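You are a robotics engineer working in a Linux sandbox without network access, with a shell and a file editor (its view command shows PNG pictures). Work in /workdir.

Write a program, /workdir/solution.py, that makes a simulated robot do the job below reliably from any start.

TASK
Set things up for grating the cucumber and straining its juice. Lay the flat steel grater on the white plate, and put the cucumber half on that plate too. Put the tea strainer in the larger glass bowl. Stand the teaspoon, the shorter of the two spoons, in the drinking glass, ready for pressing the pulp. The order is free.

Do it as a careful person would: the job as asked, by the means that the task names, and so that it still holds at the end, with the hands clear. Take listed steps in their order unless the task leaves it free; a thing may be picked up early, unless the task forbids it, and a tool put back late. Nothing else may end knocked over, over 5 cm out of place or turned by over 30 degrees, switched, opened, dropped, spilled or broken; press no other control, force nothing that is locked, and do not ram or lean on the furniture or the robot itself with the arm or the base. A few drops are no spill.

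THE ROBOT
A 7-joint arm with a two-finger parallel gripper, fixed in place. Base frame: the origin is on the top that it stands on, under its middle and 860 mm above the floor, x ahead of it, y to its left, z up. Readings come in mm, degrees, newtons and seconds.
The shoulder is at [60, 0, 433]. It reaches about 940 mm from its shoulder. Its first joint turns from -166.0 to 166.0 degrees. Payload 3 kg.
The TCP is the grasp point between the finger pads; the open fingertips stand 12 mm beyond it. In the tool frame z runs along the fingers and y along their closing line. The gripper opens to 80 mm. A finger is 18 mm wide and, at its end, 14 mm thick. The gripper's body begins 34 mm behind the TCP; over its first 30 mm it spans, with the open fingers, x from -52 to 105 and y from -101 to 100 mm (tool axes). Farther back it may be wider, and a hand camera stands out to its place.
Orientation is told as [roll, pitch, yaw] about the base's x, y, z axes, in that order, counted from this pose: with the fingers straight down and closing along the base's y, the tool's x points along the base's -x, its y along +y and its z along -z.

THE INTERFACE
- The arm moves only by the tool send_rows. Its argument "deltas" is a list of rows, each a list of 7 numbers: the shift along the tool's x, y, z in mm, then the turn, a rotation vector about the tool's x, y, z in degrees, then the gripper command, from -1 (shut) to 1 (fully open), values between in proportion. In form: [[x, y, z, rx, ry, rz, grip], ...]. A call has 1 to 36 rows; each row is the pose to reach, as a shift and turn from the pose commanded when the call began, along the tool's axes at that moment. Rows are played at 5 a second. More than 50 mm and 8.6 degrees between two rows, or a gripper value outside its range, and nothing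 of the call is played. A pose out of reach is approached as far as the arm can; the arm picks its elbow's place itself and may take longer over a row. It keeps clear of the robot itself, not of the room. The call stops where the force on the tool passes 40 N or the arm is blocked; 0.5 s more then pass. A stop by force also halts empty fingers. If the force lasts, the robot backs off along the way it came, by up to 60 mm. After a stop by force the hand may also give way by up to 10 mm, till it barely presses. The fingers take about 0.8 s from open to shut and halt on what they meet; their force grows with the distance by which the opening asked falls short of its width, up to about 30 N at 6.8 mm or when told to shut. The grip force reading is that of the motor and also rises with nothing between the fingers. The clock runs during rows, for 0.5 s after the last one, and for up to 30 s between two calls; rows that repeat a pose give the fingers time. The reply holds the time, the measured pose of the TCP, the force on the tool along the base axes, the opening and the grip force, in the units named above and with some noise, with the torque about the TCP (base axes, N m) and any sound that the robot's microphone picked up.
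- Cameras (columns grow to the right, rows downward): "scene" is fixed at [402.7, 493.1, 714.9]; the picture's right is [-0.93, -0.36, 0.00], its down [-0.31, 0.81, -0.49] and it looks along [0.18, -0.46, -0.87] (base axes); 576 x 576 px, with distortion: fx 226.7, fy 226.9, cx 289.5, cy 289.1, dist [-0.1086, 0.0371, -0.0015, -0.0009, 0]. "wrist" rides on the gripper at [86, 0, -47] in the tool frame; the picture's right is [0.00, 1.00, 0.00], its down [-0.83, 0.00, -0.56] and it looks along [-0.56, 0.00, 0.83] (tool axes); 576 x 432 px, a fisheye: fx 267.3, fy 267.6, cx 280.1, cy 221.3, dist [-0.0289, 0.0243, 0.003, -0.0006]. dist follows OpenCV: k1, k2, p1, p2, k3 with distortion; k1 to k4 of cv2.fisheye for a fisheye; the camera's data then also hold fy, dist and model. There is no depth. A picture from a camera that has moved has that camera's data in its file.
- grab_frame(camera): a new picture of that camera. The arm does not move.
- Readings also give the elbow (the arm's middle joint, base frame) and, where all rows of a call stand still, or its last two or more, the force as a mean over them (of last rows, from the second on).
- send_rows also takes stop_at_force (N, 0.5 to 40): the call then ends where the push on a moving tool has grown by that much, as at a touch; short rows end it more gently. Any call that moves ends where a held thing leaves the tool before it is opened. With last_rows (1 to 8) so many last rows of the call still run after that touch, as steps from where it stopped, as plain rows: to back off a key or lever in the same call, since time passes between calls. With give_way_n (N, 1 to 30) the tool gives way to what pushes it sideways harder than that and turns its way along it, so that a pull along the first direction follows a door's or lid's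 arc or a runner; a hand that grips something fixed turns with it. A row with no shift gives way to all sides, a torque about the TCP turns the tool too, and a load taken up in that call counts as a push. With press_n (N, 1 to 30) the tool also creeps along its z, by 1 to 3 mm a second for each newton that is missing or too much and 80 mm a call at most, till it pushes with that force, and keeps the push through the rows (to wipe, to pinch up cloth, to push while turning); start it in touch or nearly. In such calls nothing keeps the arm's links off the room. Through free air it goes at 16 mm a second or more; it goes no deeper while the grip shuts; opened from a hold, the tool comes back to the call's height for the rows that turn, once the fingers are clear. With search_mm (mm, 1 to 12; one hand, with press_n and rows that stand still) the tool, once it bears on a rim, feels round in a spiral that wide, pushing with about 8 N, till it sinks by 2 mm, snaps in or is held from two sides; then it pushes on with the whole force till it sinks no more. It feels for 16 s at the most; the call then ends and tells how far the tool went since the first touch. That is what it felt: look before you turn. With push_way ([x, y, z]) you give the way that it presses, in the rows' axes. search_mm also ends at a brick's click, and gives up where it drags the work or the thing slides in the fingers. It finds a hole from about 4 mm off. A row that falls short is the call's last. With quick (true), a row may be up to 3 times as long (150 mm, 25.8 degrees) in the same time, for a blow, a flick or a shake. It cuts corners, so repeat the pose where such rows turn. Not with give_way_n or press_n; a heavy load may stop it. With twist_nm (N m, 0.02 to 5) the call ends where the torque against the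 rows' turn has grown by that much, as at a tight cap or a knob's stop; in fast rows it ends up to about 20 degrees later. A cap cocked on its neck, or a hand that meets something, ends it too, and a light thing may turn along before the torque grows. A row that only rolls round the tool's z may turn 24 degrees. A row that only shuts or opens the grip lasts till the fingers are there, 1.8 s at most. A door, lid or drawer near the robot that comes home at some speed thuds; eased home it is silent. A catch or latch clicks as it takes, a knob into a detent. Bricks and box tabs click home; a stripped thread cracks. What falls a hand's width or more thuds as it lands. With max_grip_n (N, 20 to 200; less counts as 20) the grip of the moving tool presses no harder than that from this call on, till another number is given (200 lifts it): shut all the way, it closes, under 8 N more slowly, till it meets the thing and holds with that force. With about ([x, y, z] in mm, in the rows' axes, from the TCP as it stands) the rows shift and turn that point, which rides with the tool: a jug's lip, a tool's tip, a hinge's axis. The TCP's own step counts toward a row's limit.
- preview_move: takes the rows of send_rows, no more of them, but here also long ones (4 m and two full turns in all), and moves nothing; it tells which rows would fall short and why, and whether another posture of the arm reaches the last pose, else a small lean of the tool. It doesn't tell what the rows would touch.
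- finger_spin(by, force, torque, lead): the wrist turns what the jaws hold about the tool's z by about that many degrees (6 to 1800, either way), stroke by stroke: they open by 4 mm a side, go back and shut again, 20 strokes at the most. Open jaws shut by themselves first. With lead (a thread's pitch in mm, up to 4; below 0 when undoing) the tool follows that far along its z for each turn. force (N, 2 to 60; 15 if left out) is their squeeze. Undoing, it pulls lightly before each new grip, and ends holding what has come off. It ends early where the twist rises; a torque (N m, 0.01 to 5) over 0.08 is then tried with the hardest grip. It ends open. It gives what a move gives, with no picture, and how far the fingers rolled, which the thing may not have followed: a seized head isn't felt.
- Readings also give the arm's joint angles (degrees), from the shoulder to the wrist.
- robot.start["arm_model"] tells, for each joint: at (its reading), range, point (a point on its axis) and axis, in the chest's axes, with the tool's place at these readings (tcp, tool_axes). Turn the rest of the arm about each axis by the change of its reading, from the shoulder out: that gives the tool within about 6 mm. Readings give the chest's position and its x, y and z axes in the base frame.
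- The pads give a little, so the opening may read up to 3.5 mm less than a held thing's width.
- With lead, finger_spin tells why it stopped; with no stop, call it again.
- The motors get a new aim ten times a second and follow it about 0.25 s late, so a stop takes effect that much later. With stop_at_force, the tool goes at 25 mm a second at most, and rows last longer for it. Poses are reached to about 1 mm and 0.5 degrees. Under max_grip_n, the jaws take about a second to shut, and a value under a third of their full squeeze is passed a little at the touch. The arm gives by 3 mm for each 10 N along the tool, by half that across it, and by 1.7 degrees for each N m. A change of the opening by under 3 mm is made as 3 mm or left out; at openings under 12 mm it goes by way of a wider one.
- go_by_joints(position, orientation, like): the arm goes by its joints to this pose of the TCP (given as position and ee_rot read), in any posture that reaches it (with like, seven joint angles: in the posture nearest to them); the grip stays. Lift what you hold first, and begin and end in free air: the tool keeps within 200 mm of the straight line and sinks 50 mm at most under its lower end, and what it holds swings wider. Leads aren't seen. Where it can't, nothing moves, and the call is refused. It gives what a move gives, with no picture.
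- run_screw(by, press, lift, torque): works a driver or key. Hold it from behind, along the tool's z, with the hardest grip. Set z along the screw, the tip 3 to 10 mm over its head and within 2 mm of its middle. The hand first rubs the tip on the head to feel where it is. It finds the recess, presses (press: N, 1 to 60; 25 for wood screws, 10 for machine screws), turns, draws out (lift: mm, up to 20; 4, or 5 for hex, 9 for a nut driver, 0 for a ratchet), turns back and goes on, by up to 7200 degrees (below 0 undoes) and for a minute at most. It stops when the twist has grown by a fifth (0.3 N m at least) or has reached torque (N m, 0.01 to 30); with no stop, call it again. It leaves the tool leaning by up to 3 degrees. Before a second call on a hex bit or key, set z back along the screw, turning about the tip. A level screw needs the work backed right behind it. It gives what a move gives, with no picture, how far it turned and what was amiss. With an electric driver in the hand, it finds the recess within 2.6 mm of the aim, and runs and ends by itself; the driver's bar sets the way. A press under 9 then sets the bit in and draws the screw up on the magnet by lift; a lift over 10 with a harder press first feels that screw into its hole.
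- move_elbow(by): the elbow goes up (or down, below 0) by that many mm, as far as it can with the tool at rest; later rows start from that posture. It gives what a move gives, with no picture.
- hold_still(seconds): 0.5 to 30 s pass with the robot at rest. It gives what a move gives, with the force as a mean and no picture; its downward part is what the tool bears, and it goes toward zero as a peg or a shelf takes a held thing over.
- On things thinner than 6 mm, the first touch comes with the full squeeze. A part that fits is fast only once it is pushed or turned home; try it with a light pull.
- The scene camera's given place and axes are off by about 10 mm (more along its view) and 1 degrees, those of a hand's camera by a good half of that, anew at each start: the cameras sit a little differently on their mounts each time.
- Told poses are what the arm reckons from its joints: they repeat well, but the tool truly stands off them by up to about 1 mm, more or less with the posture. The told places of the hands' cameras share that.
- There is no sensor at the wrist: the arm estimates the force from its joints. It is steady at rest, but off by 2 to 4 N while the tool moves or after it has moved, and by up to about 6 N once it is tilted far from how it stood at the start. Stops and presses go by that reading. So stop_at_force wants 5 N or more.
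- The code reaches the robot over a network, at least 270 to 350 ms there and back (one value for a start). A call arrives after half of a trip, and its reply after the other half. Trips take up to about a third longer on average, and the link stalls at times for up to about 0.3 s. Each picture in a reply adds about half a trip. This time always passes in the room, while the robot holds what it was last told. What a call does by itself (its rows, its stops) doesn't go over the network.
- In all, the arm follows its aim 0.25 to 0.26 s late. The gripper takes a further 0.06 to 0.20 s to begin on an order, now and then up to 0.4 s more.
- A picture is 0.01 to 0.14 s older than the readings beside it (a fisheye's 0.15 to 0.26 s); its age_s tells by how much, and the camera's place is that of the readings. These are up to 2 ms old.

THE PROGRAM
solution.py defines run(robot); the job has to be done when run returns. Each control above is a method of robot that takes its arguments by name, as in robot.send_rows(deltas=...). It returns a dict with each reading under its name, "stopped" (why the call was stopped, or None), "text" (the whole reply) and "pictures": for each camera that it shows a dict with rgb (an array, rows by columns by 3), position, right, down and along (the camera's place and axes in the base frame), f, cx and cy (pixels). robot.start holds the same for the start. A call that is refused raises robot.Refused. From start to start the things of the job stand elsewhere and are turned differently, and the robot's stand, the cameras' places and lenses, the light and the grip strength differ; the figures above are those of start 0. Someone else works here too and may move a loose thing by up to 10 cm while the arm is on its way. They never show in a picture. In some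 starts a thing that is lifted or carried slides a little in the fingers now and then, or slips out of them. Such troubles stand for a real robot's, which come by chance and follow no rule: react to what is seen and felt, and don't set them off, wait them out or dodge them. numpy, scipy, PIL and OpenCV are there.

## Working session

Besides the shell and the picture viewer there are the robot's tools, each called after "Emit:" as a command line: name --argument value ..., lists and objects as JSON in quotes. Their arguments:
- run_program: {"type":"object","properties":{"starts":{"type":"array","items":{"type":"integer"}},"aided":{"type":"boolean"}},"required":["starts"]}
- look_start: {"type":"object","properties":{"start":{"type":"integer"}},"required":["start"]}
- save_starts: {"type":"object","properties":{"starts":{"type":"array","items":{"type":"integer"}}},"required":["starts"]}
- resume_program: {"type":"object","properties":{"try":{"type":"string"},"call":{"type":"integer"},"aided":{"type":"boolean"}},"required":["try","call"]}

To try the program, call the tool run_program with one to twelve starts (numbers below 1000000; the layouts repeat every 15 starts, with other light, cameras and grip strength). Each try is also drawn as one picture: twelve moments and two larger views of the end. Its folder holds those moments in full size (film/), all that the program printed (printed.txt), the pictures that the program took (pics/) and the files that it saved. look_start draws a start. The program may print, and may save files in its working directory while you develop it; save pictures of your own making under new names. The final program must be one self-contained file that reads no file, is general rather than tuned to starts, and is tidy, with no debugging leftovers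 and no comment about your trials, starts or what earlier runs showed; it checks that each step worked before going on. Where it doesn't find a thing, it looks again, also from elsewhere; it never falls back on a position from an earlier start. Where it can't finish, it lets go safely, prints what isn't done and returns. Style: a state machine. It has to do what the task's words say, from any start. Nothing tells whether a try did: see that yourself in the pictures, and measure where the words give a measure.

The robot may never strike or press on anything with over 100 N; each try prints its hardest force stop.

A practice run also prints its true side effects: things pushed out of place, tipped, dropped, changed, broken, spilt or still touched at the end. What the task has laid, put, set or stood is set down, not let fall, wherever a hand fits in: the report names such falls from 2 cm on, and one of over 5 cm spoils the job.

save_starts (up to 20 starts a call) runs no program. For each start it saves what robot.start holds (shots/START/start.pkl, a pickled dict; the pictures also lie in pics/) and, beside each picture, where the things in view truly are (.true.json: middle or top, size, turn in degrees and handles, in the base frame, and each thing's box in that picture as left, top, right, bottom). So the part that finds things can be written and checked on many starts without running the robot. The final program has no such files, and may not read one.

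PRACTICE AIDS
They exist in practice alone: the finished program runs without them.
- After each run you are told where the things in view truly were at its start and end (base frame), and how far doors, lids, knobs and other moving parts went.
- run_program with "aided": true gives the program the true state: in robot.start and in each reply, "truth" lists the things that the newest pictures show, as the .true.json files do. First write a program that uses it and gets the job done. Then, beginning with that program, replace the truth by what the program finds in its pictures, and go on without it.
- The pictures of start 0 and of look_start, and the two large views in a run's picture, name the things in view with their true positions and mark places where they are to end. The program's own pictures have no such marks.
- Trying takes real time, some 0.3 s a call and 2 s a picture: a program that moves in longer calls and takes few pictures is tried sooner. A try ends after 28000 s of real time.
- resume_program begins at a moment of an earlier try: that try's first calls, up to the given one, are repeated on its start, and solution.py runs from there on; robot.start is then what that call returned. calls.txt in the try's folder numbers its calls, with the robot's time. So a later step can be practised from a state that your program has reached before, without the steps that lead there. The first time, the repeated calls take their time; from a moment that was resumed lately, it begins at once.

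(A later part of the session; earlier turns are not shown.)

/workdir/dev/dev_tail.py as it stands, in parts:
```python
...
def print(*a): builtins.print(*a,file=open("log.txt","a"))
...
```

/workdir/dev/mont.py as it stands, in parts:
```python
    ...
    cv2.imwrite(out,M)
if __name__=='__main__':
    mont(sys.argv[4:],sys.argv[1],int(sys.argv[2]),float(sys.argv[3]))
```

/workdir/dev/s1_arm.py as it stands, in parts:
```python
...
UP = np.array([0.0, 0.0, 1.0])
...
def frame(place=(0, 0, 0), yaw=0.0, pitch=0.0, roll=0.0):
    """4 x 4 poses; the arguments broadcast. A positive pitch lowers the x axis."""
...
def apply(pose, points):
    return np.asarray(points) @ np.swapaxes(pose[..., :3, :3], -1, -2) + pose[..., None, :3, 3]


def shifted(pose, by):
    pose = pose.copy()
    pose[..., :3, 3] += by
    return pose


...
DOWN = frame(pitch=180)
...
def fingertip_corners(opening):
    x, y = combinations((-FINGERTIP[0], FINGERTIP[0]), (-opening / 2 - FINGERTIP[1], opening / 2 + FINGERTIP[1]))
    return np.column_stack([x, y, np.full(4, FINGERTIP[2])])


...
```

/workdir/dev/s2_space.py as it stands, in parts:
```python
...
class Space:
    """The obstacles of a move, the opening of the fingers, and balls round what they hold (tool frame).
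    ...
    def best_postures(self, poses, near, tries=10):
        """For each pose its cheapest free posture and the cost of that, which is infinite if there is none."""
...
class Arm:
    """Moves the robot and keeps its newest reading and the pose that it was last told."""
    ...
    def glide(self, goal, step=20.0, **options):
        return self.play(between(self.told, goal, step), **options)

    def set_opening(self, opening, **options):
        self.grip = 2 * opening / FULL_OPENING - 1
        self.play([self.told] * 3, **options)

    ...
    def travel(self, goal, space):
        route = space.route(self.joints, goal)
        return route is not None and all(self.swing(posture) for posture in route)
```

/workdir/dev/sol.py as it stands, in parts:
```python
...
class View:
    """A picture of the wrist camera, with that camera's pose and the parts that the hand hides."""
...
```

```bash
cd /workdir/dev; cat s7_run.py dev_tail.py build.sh
```

```text
# ---------------------------------------------------------------- what the robot knows of the table

class Scene:
    """Takes pictures, and keeps where the table and the things are and what the hand holds."""

    def __init__(self, arm):
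        self.arm, self.things = arm, all_things()
        self.mount, self.table = frame(), None
        self.overview, self.guesses, self.surveys = [], {}, 0
        self.carried, self.held = None, None        # the thing in the hand, and its pose in the tool frame

    def space(self, without=None, hollow=None):
        """The free space as far as it is known, with the hand as it is."""
        if self.table is None:
            return Space([])
        obstacles, vessels = furniture(self.table), []
        for thing in self.things.values():
            if thing is hollow:
                vessels.append(Vessel(thing.pose[:3, 3], thing.wall, 1.0))
            elif thing.pose is not None and thing not in (without, self.carried):
                obstacles.append(thing.obstacle())
        bowl, bottle = self.things["large bowl"].pose, self.things["bottle"].pose
        gap = -2000 if bowl is None else (np.linalg.inv(self.table) @ bowl)[0, 3]
        height = BOTTLE_HEIGHT if bowl is None or bottle is None else JAR_HEIGHT
        zones = [block(self.table, xs, (BACK_ROW, 400), (-50, height), 3)
                 for xs in ((-3000, gap - 125), (gap + 125, 3000))]
        if not self.overview:
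            zones.append(block(self.table, (-750, 750), (-400, 400), (-50, BOTTLE_HEIGHT), 3))
        load = NO_LOAD if self.carried is None else self.carried.cover(self.held)
        return Space(obstacles, zones, vessels, self.arm.width, load)

    def picture(self):
        picture = self.arm.robot.grab_frame(camera="wrist")["pictures"]["wrist"]
        return View(picture, self.arm.pose, self.arm.width, self.mount)

    def look(self, place, distance, slants, across=None):
        """Views of a place, one for each slant, each from another side."""
        views, space = [], self.space()
        for slant in slants:
            others = [view.pose for view in views]
            if any(self.arm.travel(joints, space) for joints in
                   viewpoints(place, distance, slant, others, space, self.arm.joints, across)):
                views.append(self.picture())
        return views

    def look_round(self, ways):
        """Views all round, with the hand drawn in so far that it needs no knowledge of the room."""
        def drawn_in(way):
            return frame(SHOULDER * (1, 1, 0), way) @ frame([340, 0, 320], 0, -10) @ DOWN

        arm, views, space = self.arm, [], Space([])
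        now = heading(arm.pose[:3, 3] - SHOULDER)
        arm.glide(shifted(arm.pose, drawn_in(now)[:3, 3] - arm.pose[:3, 3]), 40)
        for way in sorted(ways, reverse=bool(now > 0)):
            joints, costs = space.best_postures(drawn_in(way)[None], arm.joints)
            if np.isfinite(costs[0]) and arm.travel(joints[0], space):
                views.append(self.picture())
        return views

    def survey(self):
        """Looks over all of the table that is in reach, each time from other places, and finds the things."""
        offset, views = 90 * (self.surveys % 2), []
        for row, y in enumerate((-270, -30, 200)):
            for x in np.array((-560, -320, -80, 160, 380))[::-1 if row % 2 else 1] + offset:
                place = apply(self.table, [(x, y, 0)])[0]
                if 230 < length(place) and length(place - SHOULDER * (1, 1, 0)) < 1000 and x > -500:
                    views += self.look(place, 310, [20 * (self.surveys % 3)])
        if len(views) < 3:
            raise Trouble("the table could not be looked over")
        chart = Chart(views, self.table @ frame([-50, 0, 0]), (640, 420))
        fits = {thing: thing.search(chart) for thing in self.things.values() if not thing.placed}
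        for thing, found in fits.items():
            thing.pose = found[0][0] if found[0][1] >= thing.least else None
            self.guesses[thing] = [pose for pose, score in found if score >= 0.4 * thing.least]
        marks = [self.things[name] for name in ("plate", "drinking glass", "grater")]
        marks = [thing for thing in marks if thing.pose is not None]
        if marks and not self.overview:
            self.mount = true_mount(self.mount, views, marks)
        self.overview, self.surveys = views, self.surveys + 1

    def find(self, thing):
        """Looks closely where the thing was last seen, then where else it might be. Tells whether it was found."""
        seen = []
        guesses = ([] if thing.pose is None else [thing.pose]) + self.guesses.get(thing, [])
        while guesses and len(seen) < 4:
            guess = guesses.pop(0)
            middle = thing.middle(guess)
            if any(length(middle - place) < 50 for place in seen):
                continue
            seen.append(middle)
            views = self.look(middle, thing.view_distance(), (0, 25), None if thing.wall else guess[:3, 0])
            if not views:
                continue
            pose, score = thing.search(Chart(views, frame(guess[:3, 3] * (1, 1, 0)), (150, 150)))[0]
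            note("find", thing.name, pose, score)
            if length(thing.middle(pose) - middle) >= 50 and score >= 0.5 * thing.least:
                guesses.insert(0, pose)
            elif score >= thing.least:
                thing.pose = pose
                return True
        return False

    def track(self, thing, view):
        """Follows a thing that should be where it was; returns how it has shifted, or None if it has left."""
        pose, score = thing.search(Chart([view], frame(thing.pose[:3, 3] * (1, 1, 0)), (110, 110)), 4)[0]
        note("track", thing.name, pose, score)
        if thing.outline.kind == "green" and pose[:3, 0] @ thing.pose[:3, 0] < 0:
            pose = pose @ frame(yaw=180)
        distance, angle = pose_gap(pose, thing.pose)
        if score < 0.7 * thing.least or distance > 12 or angle > 12:
            return None
        shift, thing.pose = pose @ np.linalg.inv(thing.pose), pose
        return shift

    def parking_places(self, thing):
        """Poses on clear table at a handy distance, and their costs."""
        x, y, yaw = combinations(range(-450, 451, 50), range(-280, 121, 50), range(0, 360, 30))
        places = self.table @ frame(np.column_stack([x, y, 0 * x]), yaw)
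        outward = places[:, :3, 3] - SHOULDER * (1, 1, 0)
        keep = (length(outward) > 300) & (length(outward) < 680)
        places, outward = places[keep], outward[keep]
        reach = thing.outline.reach()
        ground = (oval((0, 0, 3), reach + 15, 50, kind="busy") + oval((0, 0, 3), reach, 25, count=30)
                  + line([(-reach, 0, 3), (reach, 0, 3)], spacing=10))
        tall = [other.obstacle() for other in self.things.values() if other is not thing and other.pose is not None]
        room = clearance(tall + STAND, apply(places, [(-40, 0, 70), (0, 0, 70)]), np.zeros(2))
        costs = (60 * ground.scores(places, self.overview) + ((length(outward) - 500) / 150) ** 2
                 + (wrap(heading(places[:, :2, 0]) - heading(outward)) / 100) ** 2
                 + 4 * np.maximum(0, 1 - room / 130) ** 2 + length(places[:, :3, 3] - thing.pose[:3, 3]) / 250)
        best = np.argsort(costs)[:200]
        return shifted(places[best], 0.5 * UP), costs[best]


# ---------------------------------------------------------------- the program

class State(Enum):
    ORIENT = auto()         # find the camera's mount and the table
    SURVEY = auto()         # look over the table for all things
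    CHOOSE = auto()         # take up the next job that isn't done
    LOCATE = auto()         # look closely at the job's target and thing
    APPROACH = auto()       # plan, and hover over the thing
    GRASP = auto()          # take it and lift it
    CARRY = auto()          # hover over its place
    PLACE = auto()          # set it down and draw back
    CHECK = auto()          # see whether it lies as asked
    RECOVER = auto()        # get the hand free after a trouble
    FINISH = auto()
    END = auto()


MAX_TRIES = 7


class Program:
    """The state machine. Each state is the method of its name, which returns the next state."""

    def __init__(self, robot):
        self.arm = Arm(robot)
        self.scene = Scene(self.arm)
        self.jobs = all_jobs()
        self.job = self.thing = self.target = self.move = self.grip = None
        self.parking = False        # whether the thing is on its way to a handier spot, not to its target

    def run(self):
        state = State.ORIENT
        while state is not State.END:
            note("state", state.name, self)
            try:
                state = getattr(self, state.name.lower())()
            except Trouble as trouble:
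                print(f"{state.name}: {trouble}")
                state = State.RECOVER

    def placing(self, held, grip, near, places):
        """The best move that sets the thing down at one of the places, if held so; or None."""
        space = replace(self.scene.space(self.thing, None if self.parking else self.target),
                        opening=min(grip.width + LET_GO, FULL_OPENING), load=self.thing.cover(held))
        return place_move(*places, 75 if self.parking else self.job.rise, held, space, near)

    def places(self):
        if self.parking:
            return self.scene.parking_places(self.thing)
        places, costs = self.job.places()
        return frame(self.target.pose[:3, 3]) @ places, costs

    def plan(self):
        """The pick that is cheapest together with its placing, as (cost, move, grip)."""
        best, places = (np.inf, None, None), self.places()
        for count, (move, grip) in enumerate(pick_moves(self.thing, self.scene.space(self.thing), self.arm.joints)):
            if move.cost + 0.5 + places[1].min() > best[0] or count > (60 if best[1] is None else 25):
                break
            if grip.for_parking and not self.parking:
                continue
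            placing = self.placing(np.linalg.inv(move.pose) @ self.thing.pose, grip, move.posture, places)
            if placing is not None and move.cost + placing.cost < best[0]:
                best = move.cost + placing.cost, move, grip
        return best

    def orient(self):
        views = []
        for ways in ((-90, -30, 30, 90), (-60, 0, 60)):
            views += self.scene.look_round(ways)
            mount = find_mount(views) if views else None
            if mount is not None:
                for view in views:
                    view.set_mount(mount)
                table, score = find_table(views)
                note("table", table, score)
                if score > 0.9:
                    self.scene.mount, self.scene.table = mount, table
                    return State.SURVEY
        print("The table was not found.")
        return State.FINISH

    def survey(self):
        self.scene.survey()
        return State.CHOOSE

    def choose(self):
        waiting = [job for job in self.jobs if not job.done and job.tries < MAX_TRIES]
        if not waiting:
            return State.FINISH
        self.job = waiting[0]
        self.job.tries += 1
        self.thing, self.target = self.scene.things[self.job.thing], self.scene.things[self.job.target]
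        return State.LOCATE

    def locate(self):
        self.arm.set_opening(FULL_OPENING)
        for thing in (self.target, self.thing):
            if not self.scene.find(thing):
                print(f"The {thing.name} is not where it was thought to be.")
                return State.SURVEY
        return State.APPROACH

    def approach(self):
        self.parking = False
        cost, self.move, self.grip = self.plan()
        if cost > AWKWARD:
            self.parking = True
            parked = self.plan()
            self.parking = parked[0] < cost
            if self.parking:
                cost, self.move, self.grip = parked
        note("plan", cost, self)
        if self.move is None:
            raise Trouble(f"no way to take the {self.thing.name}")
        if not self.arm.travel(self.move.posture, self.scene.space()):
            raise Trouble(f"no way to the {self.thing.name}")
        shift = self.scene.track(self.thing, self.scene.picture())
        if shift is None:
            raise Trouble(f"the {self.thing.name} has moved")
        self.move.pose, self.move.hover = shift @ self.move.pose, shift @ self.move.hover
        return State.GRASP

    def grasp(self):
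        arm, move = self.arm, self.move
        arm.set_opening(self.grip.opening)
        arm.glide(move.hover)
        arm.glide(move.pose, 10, stop_at_force=TOUCH)
        note("down", self)
        if pose_gap(arm.pose, move.pose)[0] > 3.5:
            raise Trouble(f"the fingers did not get down to the {self.thing.name}")
        arm.set_opening(0)
        note("shut", self)
        if not self.holding():
            raise Trouble(f"the fingers missed the {self.thing.name}")
        self.scene.carried, self.scene.held = self.thing, np.linalg.inv(arm.pose) @ self.thing.pose
        arm.glide(move.hover, 12)
        if not self.holding():
            raise Trouble(f"the {self.thing.name} slipped out")
        note("held", self, self.scene.picture())
        return State.CARRY

    def holding(self):
        return self.arm.grip == -1 and max(0.5, 0.6 * self.grip.width - 3) < self.arm.width < self.grip.width + 8

    def carry(self):
        arm, scene = self.arm, self.scene
        self.move = self.placing(scene.held, self.grip, arm.joints, self.places())
        if self.move is None:
            raise Trouble(f"no way to set the {self.thing.name} down")
        if not arm.travel(self.move.posture, scene.space()) or not self.holding():
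            raise Trouble(f"the {self.thing.name} did not get to its place")
        view = scene.picture()
        note("held", self, view)
        if not self.parking:
            shift = scene.track(self.target, view)
            if shift is None:
                raise Trouble(f"the {self.target.name} has moved")
            self.move.pose, self.move.hover = shift @ self.move.pose, shift @ self.move.hover
        return State.PLACE

    def place(self):
        arm, move, scene = self.arm, self.move, self.scene
        arm.glide(move.hover)
        arm.glide(move.pose, 10, stop_at_force=TOUCH)
        note("down", self)
        if pose_gap(arm.pose, move.pose)[0] > 12 or not self.holding():
            raise Trouble(f"the {self.thing.name} did not get down")
        note("held", self, self.scene.picture())
        self.thing.pose, scene.carried = arm.pose @ scene.held, None
        arm.set_opening(min(self.grip.width + LET_GO, FULL_OPENING))
        arm.play(way_out(arm.told), stop_at_force=2 * TOUCH)
        return State.CHOOSE if self.parking else State.CHECK

    def check(self):
        self.arm.set_opening(FULL_OPENING)
        views = self.scene.look(self.thing.middle(), 230, (0, 35))
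        note("check", self, views)
        self.job.done = self.thing.placed = True
        return State.CHOOSE

    def recover(self):
        arm, scene = self.arm, self.scene
        if scene.carried is not None and not self.holding():
            self.thing.pose, scene.carried = frame((arm.pose @ scene.held)[:3, 3] * (1, 1, 0)), None
        if scene.carried is None and arm.grip < 1:
            arm.set_opening(self.grip.opening)
        if self.move is not None and arm.pose[2, 3] < self.move.hover[2, 3] - 5 and pose_gap(arm.pose, self.move.pose)[0] < 130:
            arm.glide(self.move.hover)
        if scene.carried is None:
            return State.CHOOSE
        self.job.tries += 1
        if self.job.tries > MAX_TRIES + 2:
            return State.FINISH
        self.parking = self.job.tries > MAX_TRIES or self.move is None or not scene.find(self.target)
        return State.CARRY

    def finish(self):
        for job in self.jobs:
            print("Done:" if job.done else "Not done:", job.words)
        return State.END


def run(robot):
    Program(robot).run()


# ---- dev only
import pickle, time, builtins, traceback, zlib
def print(*a): builtins.print(*a,file=open("log.txt","a"))
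NAMES={'spoon':'tablespoon','large glass bowl':'large bowl','tumbler':'drinking glass','small glass bowl':'small bowl','dip dish':'dish','rose water bottle':'bottle'}
TRUTH={}; REC=[]; CALLS=[0]; T0=time.time(); LASTPIC=[None]
def r1(x): return np.round(np.asarray(x,float),1).tolist()
def terr(name,pose):
    t=TRUTH.get(name)
    if t is None: return ''
    return f"true {t['centre']} yaw {t.get('yaw')} tilt {t.get('tilt')} z{t.get('foot_top_z')} err {length(pose[:2,3]-t['centre'][:2]):.1f}"
def note(what,*a):
    if what=='state':
        p=a[1]; print(f"== {a[0]} {p.job.thing if p.job else ''} call {CALLS[0]} t {p.arm.reading['t']:.0f} real {time.time()-T0:.0f}")
        if a[0]=='CHOOSE' and p.job is None:
            for n,t in p.scene.things.items(): print('   ',n,None if t.pose is None else (r1(t.pose[:2,3]),terr(n,t.pose)))
    elif what in('find','track'): print('  ',what,a[0],r1(a[1][:3,3]),r1(heading(a[1][:2,0])),'score',round(a[2],2),terr(a[0],a[1]),'pic',LASTPIC[0])
    elif what=='plan':
        p=a[1]
        if p.move is not None:
            g=np.linalg.inv(p.thing.pose)@p.move.pose; z=g[:3,2]
            print('   plan',round(a[0],1),'parking',p.parking,r1(p.grip.point),p.grip.width,p.grip.yaw,f"a{np.degrees(np.arctan2(z[0],-z[2])):.0f} b{np.degrees(np.arcsin(z[1])):.0f} cam{'+' if g[0,0]>0 else '-'}",r1(p.move.posture))
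    elif what in('down','shut'):
        p=a[0]; r=p.arm.reading; print('  ',what,'off',r1(p.arm.pose[:3,3]-p.move.pose[:3,3]),'F',r['wrist_force'],'w',r['width'],'gf',r['grip_force'],r['stopped'])
    elif what=='held':
        p=a[0]; W=p.arm.pose@p.scene.held; print('   held w',p.arm.width,'pred',r1(apply(W,[[0,0,{'grater':2,'cucumber half':19,'tea strainer':24,'teaspoon':7}[p.thing.name]]])[0]),r1(heading(W[:2,0])),'tilt',r1(np.degrees(np.arccos(np.clip(W[2,2],-1,1)))),terr(p.thing.name,W),'pic',LASTPIC[0])
        REC.append(dict(what='held',name=p.thing.name,held=p.scene.held,pic=LASTPIC[0]))
    elif what=='check':
        p=a[0]; print('   check',r1(p.thing.pose[:3,3]),terr(p.thing.name,p.thing.pose),'target',r1(p.target.pose[:3,3]),'pic',LASTPIC[0])
        REC.append(dict(what='check',name=p.thing.name,pose=p.thing.pose,target=p.target.pose,pic=LASTPIC[0],n=len(a[1])))
    else: print('  ',what,*[r1(x) if isinstance(x,(np.ndarray,float,np.floating)) else x for x in a])
class Spy:
    def __init__(s,r): s.r=r; s.start=r.start; s.Refused=r.Refused; s.pics=[]; s.prog=None
    def __getattr__(s,n):
        def f(**k):
            CALLS[0]+=1; g=getattr(s.r,n)(**k)
            for t in g.get('truth') or []:
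                if 'centre' not in t: continue
                nm=NAMES.get(t['name'],t['name']); o=TRUTH.get(nm)
                if o and length(np.array(o['centre'])-t['centre'])>4 and s.prog.scene.carried is not s.prog.scene.things.get(nm,0): print('   (truth:',nm,'moved',o['centre'],'->',t['centre'],'tilt',t.get('tilt'),'tcp',r1(s.prog.arm.pose[:3,3]),')')
                TRUTH[nm]=t
            if g.get('stopped'): print('   !!',n,'call',CALLS[0],g['stopped'],g.get('position'),'w',g.get('width'))
            if 'sound' in g.get('text','').lower() or 'thud' in g.get('text','').lower(): print('   sound:',[l for l in g['text'].splitlines() if 'sound' in l.lower() or 'thud' in l.lower()])
            if n=='grab_frame':
                p=dict(g['pictures'][k['camera']]); p['rgb']=cv2.imencode('.png',p['rgb'])[1]; LASTPIC[0]=len(s.pics)
                s.pics.append(dict(pic=p,pose=s.prog.arm.pose,width=s.prog.arm.width,truth=g.get('truth'),call=CALLS[0]))
            return g
        return f
def run(robot):
    spy=Spy(robot); P=spy.prog=Program(spy)
    try: P.run()
    except Exception: print(traceback.format_exc())
    pickle.dump(dict(pics=spy.pics,rec=REC,mount=P.scene.mount,table=P.scene.table),open('rec.pkl','wb'))
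#!/bin/sh
cd /workdir/dev; cat s1_arm.py s2_space.py s3_sight.py s4_*.py s5_*.py s6_*.py s7_*.py > sol.py
cat sol.py dev_tail.py > ../solution.py
echo "def note(*a): pass" >> sol.py
python -m py_compile ../solution.py
```

```bash
cd /workdir; grep -v "truth: lid\|truth: oil" runs/007_start0/log.txt | cut -c1-260 | sed -n '62,260p'; cat runs/007_start0/printed.txt | head; ls runs/007_start0
```

```text
   track plate [459.7, 288.1, 0.0] 0.0 score 0.68 true [462.0, 289.0, 11.0] yaw -168.0 tilt 0 z[0.0, 22.0] err 2.4 pic 37
== PLACE cucumber half call 97 t 195 real 144
   down off [0.2, -0.1, 0.2] F [-0.6, 1.8, 0.3] w 36.8 gf 29.5 None
   held w 36.8 pred [432.9, 241.3, 27.7] -90.3 tilt 0.1 true [433.0, 238.0, 28.0] yaw -91.0 tilt 3 z[5.0, 51.0] err 3.3 pic 38
== CHECK cucumber half call 102 t 207 real 152
   check [433.0, 241.3, 8.7] true [433.0, 239.0, 25.0] yaw -90.0 tilt 4 z[2.0, 48.0] err 2.3 target [459.7, 288.1, 0.0] pic 40
== CHOOSE cucumber half call 107 t 214 real 157
== LOCATE tea strainer call 107 t 214 real 157
   find large bowl [203.4, 459.4, 0.0] 0.0 score 0.4 true [203.0, 461.0, 35.0] yaw -5.0 tilt 0 z[0.0, 69.0] err 1.6 pic 42
   find tea strainer [419.5, 99.4, 0.0] -177.6 score 0.66 true [421.0, 100.0, 24.0] yaw -177.0 tilt 0 z[0.0, 47.0] err 1.6 pic 44
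== APPROACH tea strainer call 116 t 229 real 170
   plan 1.8 parking False [-10.0, 0.0, 21.6] 15 0.0 a15 b-0 cam+ [11.3, 23.9, 2.7, 144.6, 4.2, 26.4, 7.4]
   track tea strainer [420.0, 99.7, 0.0] -177.7 score 0.64 true [421.0, 100.0, 24.0] yaw -177.0 tilt 0 z[0.0, 47.0] err 1.0 pic 45
== GRASP tea strainer call 118 t 234 real 173
   down off [0.2, -0.3, 0.2] F [-0.3, 0.6, 0.8] w 34.1 gf 0.0 None
   shut off [0.2, -0.3, 0.4] F [-0.3, 0.7, 0.9] w 17.3 gf 29.9 None
   held w 17.3 pred [430.7, 99.8, 108.3] -177.7 tilt 0.0 true [432.0, 100.0, 109.0] yaw -177.0 tilt 0 z[85.0, 132.0] err 1.3 pic 46
== CARRY tea strainer call 124 t 246 real 179
   held w 17.3 pred [209.9, 499.0, 152.5] -100.0 tilt 32.7 true [211.0, 500.0, 153.0] yaw -100.0 tilt 33 z[83.0, 223.0] err 11.8 pic 47
   track large bowl [222.1, 521.5, 0.0] 0.0 score 0.26 true [203.0, 461.0, 35.0] yaw -5.0 tilt 0 z[0.0, 69.0] err 63.5 pic 47
CARRY: the large bowl has moved
== RECOVER tea strainer call 126 t 250 real 182
   find large bowl [207.0, 445.8, 0.0] 0.0 score 0.16 true [203.0, 461.0, 35.0] yaw -5.0 tilt 0 z[0.0, 69.0] err 15.7 pic 49
   find large bowl [457.2, 313.3, 0.0] 0.0 score 0.17 true [203.0, 461.0, 35.0] yaw -5.0 tilt 0 z[0.0, 69.0] err 294.0 pic 51
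   find large bowl [459.6, 640.4, 0.0] 0.0 score 0.18 true [203.0, 461.0, 35.0] yaw -5.0 tilt 0 z[0.0, 69.0] err 313.1 pic 53
== CARRY tea strainer call 138 t 270 real 201
   held w 17.3 pred [560.0, 50.4, 99.6] 29.8 tilt 0.1 true [559.0, 51.0, 99.0] yaw 30.0 tilt 0 z[75.0, 123.0] err 1.1 pic 54
== PLACE tea strainer call 140 t 275 real 205
   down off [0.0, 0.6, -0.4] F [1.3, 0.4, -0.4] w 17.3 gf 30.4 None
   held w 17.3 pred [560.1, 50.5, 24.1] 29.8 tilt 0.1 true [559.0, 50.0, 24.0] yaw 30.0 tilt 0 z[0.0, 48.0] err 1.2 pic 55
== CHOOSE tea strainer call 145 t 286 real 213
== LOCATE tea strainer call 145 t 286 real 213
   find large bowl [203.3, 460.3, 0.0] 0.0 score 0.34 true [203.0, 461.0, 35.0] yaw -5.0 tilt 0 z[0.0, 69.0] err 0.8 pic 57
   find tea strainer [559.0, 51.0, 0.0] 30.4 score 0.71 true [559.0, 52.0, 24.0] yaw 30.0 tilt 3 z[-2.0, 49.0] err 1.0 pic 59
== APPROACH tea strainer call 154 t 302 real 228
   plan 1.8 parking False [-10.0, 0.0, 21.6] 15 0.0 a0 b0 cam- [3.8, 30.0, 1.2, 135.6, -2.4, 14.3, -23.3]
   track tea strainer [558.7, 50.7, 0.0] 30.7 score 0.83 true [559.0, 52.0, 24.0] yaw 30.0 tilt 3 z[-2.0, 49.0] err 1.4 pic 60
== GRASP tea strainer call 156 t 307 real 233
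   down off [-0.1, 0.3, -0.1] F [2.0, 0.5, 2.3] w 34.4 gf 0.1 None
   shut off [-0.1, 0.3, 0.1] F [2.1, 0.4, 2.5] w 17.3 gf 29.7 None
   held w 17.3 pred [558.4, 50.4, 109.3] 30.7 tilt 0.0 true [559.0, 51.0, 109.0] yaw 31.0 tilt 2 z[83.0, 134.0] err 0.9 pic 61
== CARRY tea strainer call 162 t 320 real 242
   held w 17.3 pred [196.4, 420.4, 152.0] 79.9 tilt 32.7 true [197.0, 420.0, 151.0] yaw 80.0 tilt 33 z[80.0, 222.0] err 12.7 pic 62
   track large bowl [204.0, 460.1, 0.0] 0.0 score 0.27 true [203.0, 461.0, 35.0] yaw -5.0 tilt 0 z[0.0, 69.0] err 1.4 pic 62
== PLACE tea strainer call 164 t 324 real 245
   down off [0.4, 0.7, 0.8] F [0.8, 1.2, 1.4] w 17.3 gf 30.7 None
   held w 17.3 pred [197.4, 421.0, 57.7] 79.9 tilt 32.7 true [197.0, 421.0, 57.0] yaw 80.0 tilt 33 z[-14.0, 128.0] err 12.9 pic 63
== CHECK tea strainer call 169 t 336 real 253
   check [195.2, 408.2, 37.5] true [198.0, 423.0, 57.0] yaw 80.0 tilt 33 z[-14.0, 128.0] err 15.1 target [204.0, 460.1, 0.0] pic 65
== CHOOSE tea strainer call 175 t 345 real 258
== LOCATE teaspoon call 175 t 345 real 258
   find drinking glass [779.8, 323.6, 0.0] 0.0 score 0.83 true [780.0, 324.0, 46.0] yaw -42.0 tilt 0 z[0.0, 92.0] err 0.5 pic 67
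   find teaspoon [822.9, 23.5, 0.0] -89.3 score 0.7 true [823.0, 24.0, 7.0] yaw -89.0 tilt 0 z[0.0, 14.0] err 0.5 pic 69
== APPROACH teaspoon call 185 t 360 real 268
   plan 2.8 parking False [-38.0, 0.0, 4.3] 8 0.0 a25 b6 cam+ [12.0, 65.8, -2.1, 64.8, -31.0, 51.7, -58.0]
   track teaspoon [822.5, 24.4, 0.0] -88.8 score 0.63 true [823.0, 24.0, 7.0] yaw -89.0 tilt 0 z[0.0, 14.0] err 0.6 pic 70
== GRASP teaspoon call 187 t 367 real 272
   down off [-0.6, 0.1, -0.2] F [-0.1, 0.7, 2.7] w 26.6 gf 0.0 None
   shut off [0.5, -0.1, 0.2] F [-2.4, 2.4, 3.7] w 0.0 gf 20.3 None
GRASP: the fingers missed the teaspoon
== RECOVER teaspoon call 191 t 377 real 276
   (truth: teaspoon moved [824.0, 23.0, 7.0] -> [829.0, 23.0, 7.0] tilt 0 tcp [820.5, 62.2, 18.6] )
== CHOOSE teaspoon call 193 t 381 real 277
== LOCATE teaspoon call 193 t 381 real 277
   find drinking glass [780.2, 323.3, 0.0] 0.0 score 0.84 true [780.0, 324.0, 46.0] yaw -42.0 tilt 0 z[0.0, 92.0] err 0.7 pic 72
   find teaspoon [829.2, 22.6, 0.0] -94.4 score 0.71 true [829.0, 23.0, 7.0] yaw -94.0 tilt 0 z[0.0, 14.0] err 0.5 pic 74
== APPROACH teaspoon call 203 t 398 real 288
   plan 3.5 parking False [-38.0, 0.0, 4.3] 8 0.0 a15 b7 cam+ [10.4, 66.5, -3.6, 63.3, -17.4, 48.3, -64.2]
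   track teaspoon [828.5, 22.8, 0.0] -94.0 score 0.6 true [829.0, 23.0, 7.0] yaw -94.0 tilt 0 z[0.0, 14.0] err 0.6 pic 75
== GRASP teaspoon call 205 t 403 real 292
   down off [-0.4, -0.5, 0.2] F [-1.1, 1.4, -0.5] w 26.4 gf 0.0 None
   shut off [-0.5, -0.5, 0.2] F [0.1, 0.3, 0.7] w 0.0 gf 20.5 None
GRASP: the fingers missed the teaspoon
== RECOVER teaspoon call 209 t 413 real 296
== CHOOSE teaspoon call 211 t 417 real 298
== LOCATE teaspoon call 211 t 417 real 298
   find drinking glass [779.9, 323.7, 0.0] 0.0 score 0.84 true [780.0, 324.0, 46.0] yaw -42.0 tilt 0 z[0.0, 92.0] err 0.3 pic 77
   find teaspoon [829.7, 22.3, 0.0] -95.8 score 0.7 true [830.0, 23.0, 7.0] yaw -95.0 tilt 5 z[-1.0, 15.0] err 0.7 pic 79
== APPROACH teaspoon call 221 t 434 real 309
   plan 3.5 parking False [-38.0, 0.0, 4.3] 8 0.0 a15 b7 cam+ [12.0, 67.4, -6.1, 62.0, -14.2, 49.1, -64.4]
   track teaspoon [828.9, 22.6, 0.0] -95.7 score 0.64 true [830.0, 23.0, 7.0] yaw -95.0 tilt 5 z[-1.0, 15.0] err 1.1 pic 80
== GRASP teaspoon call 223 t 440 real 314
   down off [-0.7, -0.6, 0.1] F [0.0, 2.9, 0.1] w 25.8 gf 0.0 None
   shut off [-0.8, -0.3, 0.1] F [-0.8, 1.7, 1.0] w 0.0 gf 23.6 None
GRASP: the fingers missed the teaspoon
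== RECOVER teaspoon call 227 t 449 real 317
== CHOOSE teaspoon call 229 t 453 real 319
== LOCATE teaspoon call 229 t 453 real 319
   find drinking glass [779.7, 323.6, 0.0] 0.0 score 0.84 true [780.0, 324.0, 46.0] yaw -42.0 tilt 0 z[0.0, 92.0] err 0.5 pic 82
   find teaspoon [832.2, 22.0, 0.0] -95.5 score 0.7 true [832.0, 22.0, 7.0] yaw -96.0 tilt 0 z[0.0, 14.0] err 0.2 pic 84
== APPROACH teaspoon call 239 t 470 real 331
   plan 3.6 parking False [-38.0, 0.0, 4.3] 8 0.0 a15 b7 cam+ [10.9, 67.8, -4.6, 60.9, -15.9, 49.6, -64.1]
   track teaspoon [830.9, 21.9, 0.0] -95.5 score 0.6 true [832.0, 22.0, 7.0] yaw -96.0 tilt 0 z[0.0, 14.0] err 1.1 pic 85
== GRASP teaspoon call 241 t 476 real 335
   down off [-0.5, -0.4, -0.2] F [-0.6, 1.6, 1.4] w 25.9 gf 0.0 None
   shut off [-0.4, -0.3, 0.3] F [-1.0, 0.8, 1.4] w 0.0 gf 22.8 None
GRASP: the fingers missed the teaspoon
== RECOVER teaspoon call 245 t 485 real 338
== CHOOSE teaspoon call 247 t 489 real 340
== LOCATE teaspoon call 247 t 489 real 340
   find drinking glass [780.9, 322.5, 0.0] 0.0 score 0.84 true [780.0, 324.0, 46.0] yaw -42.0 tilt 0 z[0.0, 92.0] err 1.7 pic 87
   find teaspoon [831.2, 21.7, 0.0] -97.2 score 0.71 true [831.0, 22.0, 7.0] yaw -97.0 tilt 5 z[-1.0, 15.0] err 0.4 pic 89
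== APPROACH teaspoon call 256 t 503 real 350
   plan 3.8 parking False [-38.0, 0.0, 4.3] 8 0.0 a15 b7 cam+ [7.9, 68.3, 0.4, 59.5, -21.5, 51.5, -60.5]
   track teaspoon [830.0, 22.2, 0.0] -96.8 score 0.62 true [831.0, 22.0, 7.0] yaw -97.0 tilt 5 z[-1.0, 15.0] err 1.0 pic 90
== GRASP teaspoon call 258 t 509 real 355
   down off [0.1, 0.4, -0.1] F [-1.7, -0.4, -0.4] w 25.6 gf 0.0 None
   shut off [0.2, 0.5, -0.0] F [-1.6, -0.5, -0.2] w 0.0 gf 23.3 None
GRASP: the fingers missed the teaspoon
== RECOVER teaspoon call 262 t 519 real 358
== CHOOSE teaspoon call 264 t 522 real 359
== LOCATE teaspoon call 264 t 522 real 359
   find drinking glass [779.3, 323.6, 0.0] 0.0 score 0.84 true [780.0, 324.0, 46.0] yaw -42.0 tilt 0 z[0.0, 92.0] err 0.8 pic 92
   find teaspoon [831.4, 21.7, 0.0] -97.7 score 0.73 true [832.0, 22.0, 7.0] yaw -97.0 tilt 5 z[-1.0, 15.0] err 0.7 pic 94
== APPROACH teaspoon call 274 t 537 real 370
   plan 3.9 parking False [-38.0, 0.0, 4.3] 8 0.0 a15 b7 cam+ [8.5, 68.6, -0.5, 59.0, -20.3, 51.7, -60.5]
   track teaspoon [830.8, 22.5, 0.0] -97.5 score 0.64 true [832.0, 22.0, 7.0] yaw -97.0 tilt 5 z[-1.0, 15.0] err 1.3 pic 95
== GRASP teaspoon call 276 t 543 real 375
   down off [-0.4, -0.3, 0.3] F [-1.1, -1.1, 1.2] w 25.9 gf 0.0 None
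   shut off [-0.4, -0.2, 0.1] F [-1.0, -1.2, 1.2] w 0.0 gf 23.3 None
GRASP: the fingers missed the teaspoon
== RECOVER teaspoon call 280 t 553 real 379
== CHOOSE teaspoon call 282 t 557 real 381
== LOCATE teaspoon call 282 t 557 real 381
   find drinking glass [780.7, 323.2, 0.0] 0.0 score 0.85 true [780.0, 324.0, 46.0] yaw -42.0 tilt 0 z[0.0, 92.0] err 1.0 pic 97
   find teaspoon [832.3, 21.6, 0.0] -97.9 score 0.72 true [833.0, 22.0, 7.0] yaw -98.0 tilt 5 z[-1.0, 15.0] err 0.8 pic 99
== APPROACH teaspoon call 292 t 572 real 392
   plan 4.0 parking False [-38.0, 0.0, 4.3] 8 0.0 a15 b7 cam+ [8.3, 68.9, -0.2, 58.3, -20.7, 52.1, -60.3]
   track teaspoon [831.6, 22.2, 0.0] -97.9 score 0.65 true [833.0, 22.0, 7.0] yaw -98.0 tilt 5 z[-1.0, 15.0] err 1.4 pic 100
== GRASP teaspoon call 294 t 578 real 397
   down off [-0.3, -0.1, -0.0] F [-0.2, -0.7, 0.3] w 26.2 gf 0.1 None
   shut off [-0.3, -0.1, -0.0] F [-0.2, -0.5, 0.9] w 0.0 gf 21.1 None
GRASP: the fingers missed the teaspoon
== RECOVER teaspoon call 298 t 588 real 402
== CHOOSE teaspoon call 300 t 592 real 403
== FINISH teaspoon call 300 t 592 real 403
Done: lay the grater on the plate
Done: put the cucumber half on the plate
Done: put the tea strainer in the larger bowl
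Not done: stand the teaspoon in the glass
calls.txt
film
film.png
log.txt
pics
printed.txt
rec.pkl
solution.py
```

```bash
cd /workdir/dev; cat mont.py; cat > rec.py <<'E'
import pickle,cv2,numpy as np,sys
sys.path.insert(0,'/workdir/dev')
import sol
from sol import *
def load(run):
    r=pickle.load(open(f'/workdir/runs/{run}/rec.pkl','rb'))
    return r
def rgb(r,i): return cv2.imdecode(r['pics'][i]['pic']['rgb'],1)
def view(r,i,**k):
    p=r['pics'][i]; pic=dict(p['pic']); pic['rgb']=rgb(r,i)
    return View(pic,p['pose'],p['width'],r['mount'],**k)
def sheet(ims,out,cols=3,scale=1.0):
    ims=[cv2.resize(i,None,fx=scale,fy=scale,interpolation=cv2.INTER_AREA if scale<1 else cv2.INTER_CUBIC) for i in ims]
    h=max(i.shape[0] for i in ims); w=max(i.shape[1] for i in ims)
    rows=-(-len(ims)//cols); S=np.zeros((rows*h,cols*w,3),np.uint8)
    for k,i in enumerate(ims): S[k//cols*h:k//cols*h+i.shape[0],k%cols*w:k%cols*w+i.shape[1]]=i
    cv2.imwrite(out,S[...,::-1])
if __name__=='__main__':
    r=load(sys.argv[1]); ims=[]
    for i in sys.argv[2:]:
        im=rgb(r,int(i)).copy(); cv2.putText(im,i,(5,20),0,0.7,(255,0,0),2); ims.append(im)
    sheet(ims,'/tmp/s.png',3)
E
python rec.py 007_start0 26 27 30 36 37 40 46 47 62 64 65 70
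```

```text
import sys,cv2,numpy as np
def mont(files,out,cols=3,scale=1.0):
    ims=[cv2.imread(f) if isinstance(f,str) else f for f in files]
    ims=[cv2.cvtColor(i,cv2.COLOR_GRAY2BGR) if i.ndim==2 else i for i in ims]
    ims=[cv2.resize(i,None,fx=scale,fy=scale,interpolation=cv2.INTER_CUBIC if scale>1 else cv2.INTER_AREA) for i in ims]
    h=max(i.shape[0] for i in ims); w=max(i.shape[1] for i in ims)
    rows=(len(ims)+cols-1)//cols
    M=np.zeros((h*rows,w*cols,3),np.uint8)
    for k,i in enumerate(ims): M[k//cols*h:k//cols*h+i.shape[0],k%cols*w:k%cols*w+i.shape[1]]=i
    cv2.imwrite(out,M)
if __name__=='__main__':
    mont(sys.argv[4:],sys.argv[1],int(sys.argv[2]),float(sys.argv[3]))
```

View /tmp/s.png

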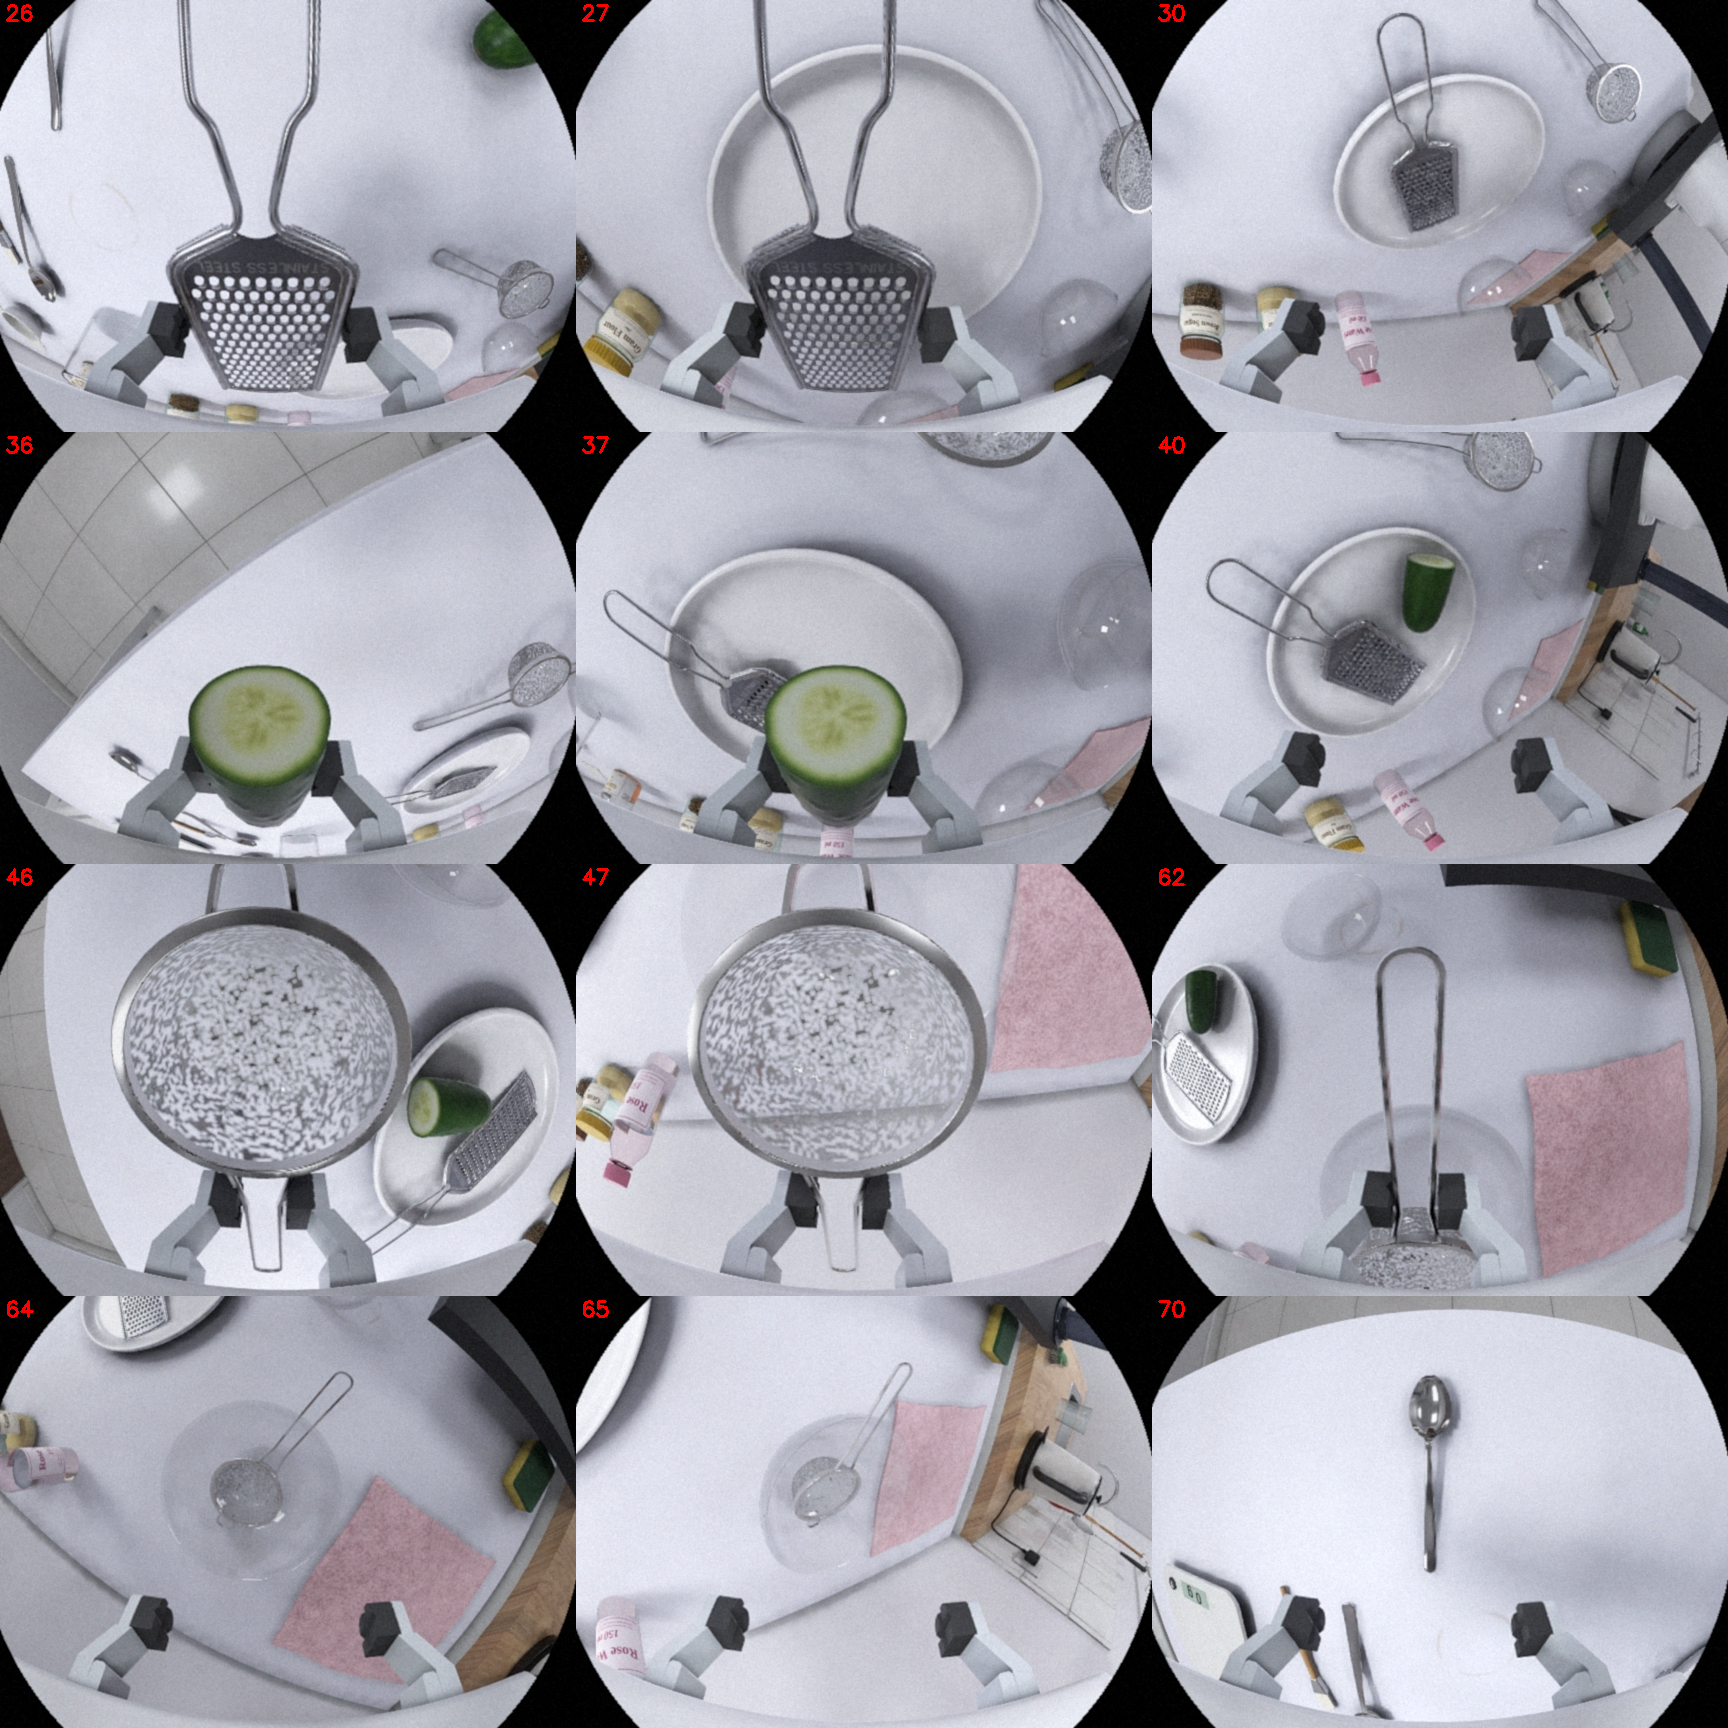

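```bash
cd /workdir/dev; python - <<'E'
import re
s=open('dev_tail.py').read()
s=s.replace("if 'centre' not in t: continue","if 'centre' not in t or t['name'] in('lid','oil dropper bottle'): continue")
open('dev_tail.py','w').write(s)
E
cat > probe2.py <<'E'

def note(*a): pass
def run(robot):
    arm=Arm(robot); sp=Space([])
    P=np.array([560.,-60+150,0])
    P=np.array([470.,-60,0])
    for tilt,roll,op in [(0,0,26),(0,0,0),(0,0,80),(15,0,26),(30,0,26),(43,0,26),(-15,0,26),(-30,0,26),(0,7,26),(0,15,26),(0,15,13),(0,-15,26),(25,7,26),(0,15,0)]:
        pose=frame(P,0,0,roll)@frame(pitch=-tilt)@DOWN
        j,c=sp.best_postures(shifted(pose,90*UP)[None],arm.joints)
        arm.travel(j[0],sp)
        arm.set_opening(op)
        arm.glide(shifted(pose,32*UP))
        f0=np.array(robot.hold_still(seconds=0.5)['wrist_force'])
        ok=arm.glide(shifted(pose,2*UP),1.0,stop_at_force=5)
        r=arm.reading
        z1=arm.pose[2,3]
        out=[]
        for k in range(3):
            arm.glide(shifted(arm.told,-1.0*UP)); out.append((round(arm.pose[2,3],1),round(arm.reading['wrist_force'][2]-f0[2],1)))
        low=apply(arm.pose,fingertip_corners(arm.width))[:,2].min()-arm.pose[2,3]
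        print(tilt,roll,op,'w',arm.width,'stop z',round(z1,1),'F',round(r['wrist_force'][2]-f0[2],1),out,'model z',round(-low,1),ok)
        arm.glide(shifted(pose,90*UP))
E
cat s1_arm.py s2_space.py probe2.py > ../solution.py
```

```text
(no output)
```

Emit:
run_program --starts '[0]' --aided true

```text
start 0: the program ran to its end; ended at 295 s after 140 calls; force stops 0; side effects: none; picture: runs/008_start0/film.png
truly, at the start (base frame, mm): grater middle [730.0, 50.0, 2.0], turned -9.0 degrees; plate middle [462.0, 289.0, 11.0], turned -168.0 degrees; cucumber half middle [565.0, -62.0, 19.0], turned -127.0 degrees; tea strainer middle [421.0, 100.0, 24.0], turned -177.0 degrees; large glass bowl middle [203.0, 461.0, 35.0], turned -5.0 degrees; teaspoon middle [823.0, 24.0, 7.0], turned -89.0 degrees; tumbler middle [780.0, 324.0, 46.0], turned -42.0 degrees
truly, at the end (base frame, mm): grater middle [730.0, 50.0, 2.0], turned -9.0 degrees; plate middle [462.0, 289.0, 11.0], turned -168.0 degrees; cucumber half middle [568.0, -61.0, 19.0], turned -118.0 degrees; tea strainer middle [421.0, 100.0, 24.0], turned -177.0 degrees; large glass bowl middle [203.0, 461.0, 35.0], turned -5.0 degrees; teaspoon middle [823.0, 24.0, 7.0], turned -89.0 degrees; tumbler middle [780.0, 324.0, 46.0], turned -42.0 degrees; small glass bowl middle [250.0, 202.0, 24.0], turned 0.0 degrees
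0 0 26 w 25.9 stop z 12.3 F 0.5 [(np.float64(12.3), np.float64(3.1)), (np.float64(12.3), np.float64(6.1)), (np.float64(12.3), np.float64(9.0))] model z 12.0 False
0 0 0 w 0.0 stop z 12.4 F 0.7 [(np.float64(12.4), np.float64(3.7)), (np.float64(12.4), np.float64(6.5)), (np.float64(12.4), np.float64(9.3))] model z 12.0 False
0 0 80 w 79.4 stop z 12.4 F -0.5 [(np.float64(12.4), np.float64(1.0)), (np.float64(12.4), np.float64(5.7)), (np.float64(12.2), np.float64(10.0))] model z 12.0 False
15 0 26 w 25.6 stop z 14.3 F 1.7 [(np.float64(14.3), np.float64(4.1)), (np.float64(14.3), np.float64(6.9)), (np.float64(14.3), np.float64(9.4))] model z 13.9 False
30 0 26 w 25.8 stop z 15.1 F 0.8 [(np.float64(15.1), np.float64(3.7)), (np.float64(15.1), np.float64(6.6)), (np.float64(15.1), np.float64(9.4))] model z 14.9 False
43 0 26 w 25.8 stop z 991.5 F 1.4 [(np.float64(991.5), np.float64(1.3)), (np.float64(989.9), np.float64(1.1)), (np.float64(988.9), np.float64(0.7))] model z -4.2 False
-15 0 26 w 25.8 stop z 14.2 F -0.8 [(np.float64(14.2), np.float64(2.1)), (np.float64(14.2), np.float64(5.1)), (np.float64(14.1), np.float64(8.6))] model z 13.9 False
-30 0 26 w 25.8 stop z 15.1 F -0.5 [(np.float64(15.0), np.float64(2.7)), (np.float64(15.0), np.float64(6.0)), (np.float64(15.0), np.float64(9.6))] model z 14.9 False
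0 7 26 w 25.4 stop z 15.8 F 0.0 [(np.float64(15.7), np.float64(2.5)), (np.float64(15.7), np.float64(5.1)), (np.float64(15.6), np.float64(8.0))] model z 15.0 False
0 15 26 w 25.1 stop z 19.1 F 1.1 [(np.float64(19.0), np.float64(3.5)), (np.float64(18.9), np.float64(6.5)), (np.float64(18.8), np.float64(9.6))] model z 18.3 False
0 15 13 w 12.2 stop z 17.6 F 0.9 [(np.float64(17.4), np.float64(3.5)), (np.float64(17.4), np.float64(6.8)), (np.float64(17.3), np.float64(9.9))] model z 16.7 False
0 -15 26 w 25.3 stop z 19.0 F 0.6 [(np.float64(18.9), np.float64(2.9)), (np.float64(18.8), np.float64(6.6)), (np.float64(18.7), np.float64(10.0))] model z 18.3 False
25 7 26 w 25.3 stop z 17.9 F -2.2 [(np.float64(17.9), np.float64(-0.5)), (np.float64(17.8), np.float64(2.4)), (np.float64(17.7), np.float64(5.2))] model z 17.7 False
0 15 0 w 0.0 stop z 26.5 F 1.5 [(np.float64(26.4), np.float64(1.5)), (np.float64(24.7), np.float64(2.6)), (np.float64(23.7), np.float64(1.9))] model z 15.2 False
```

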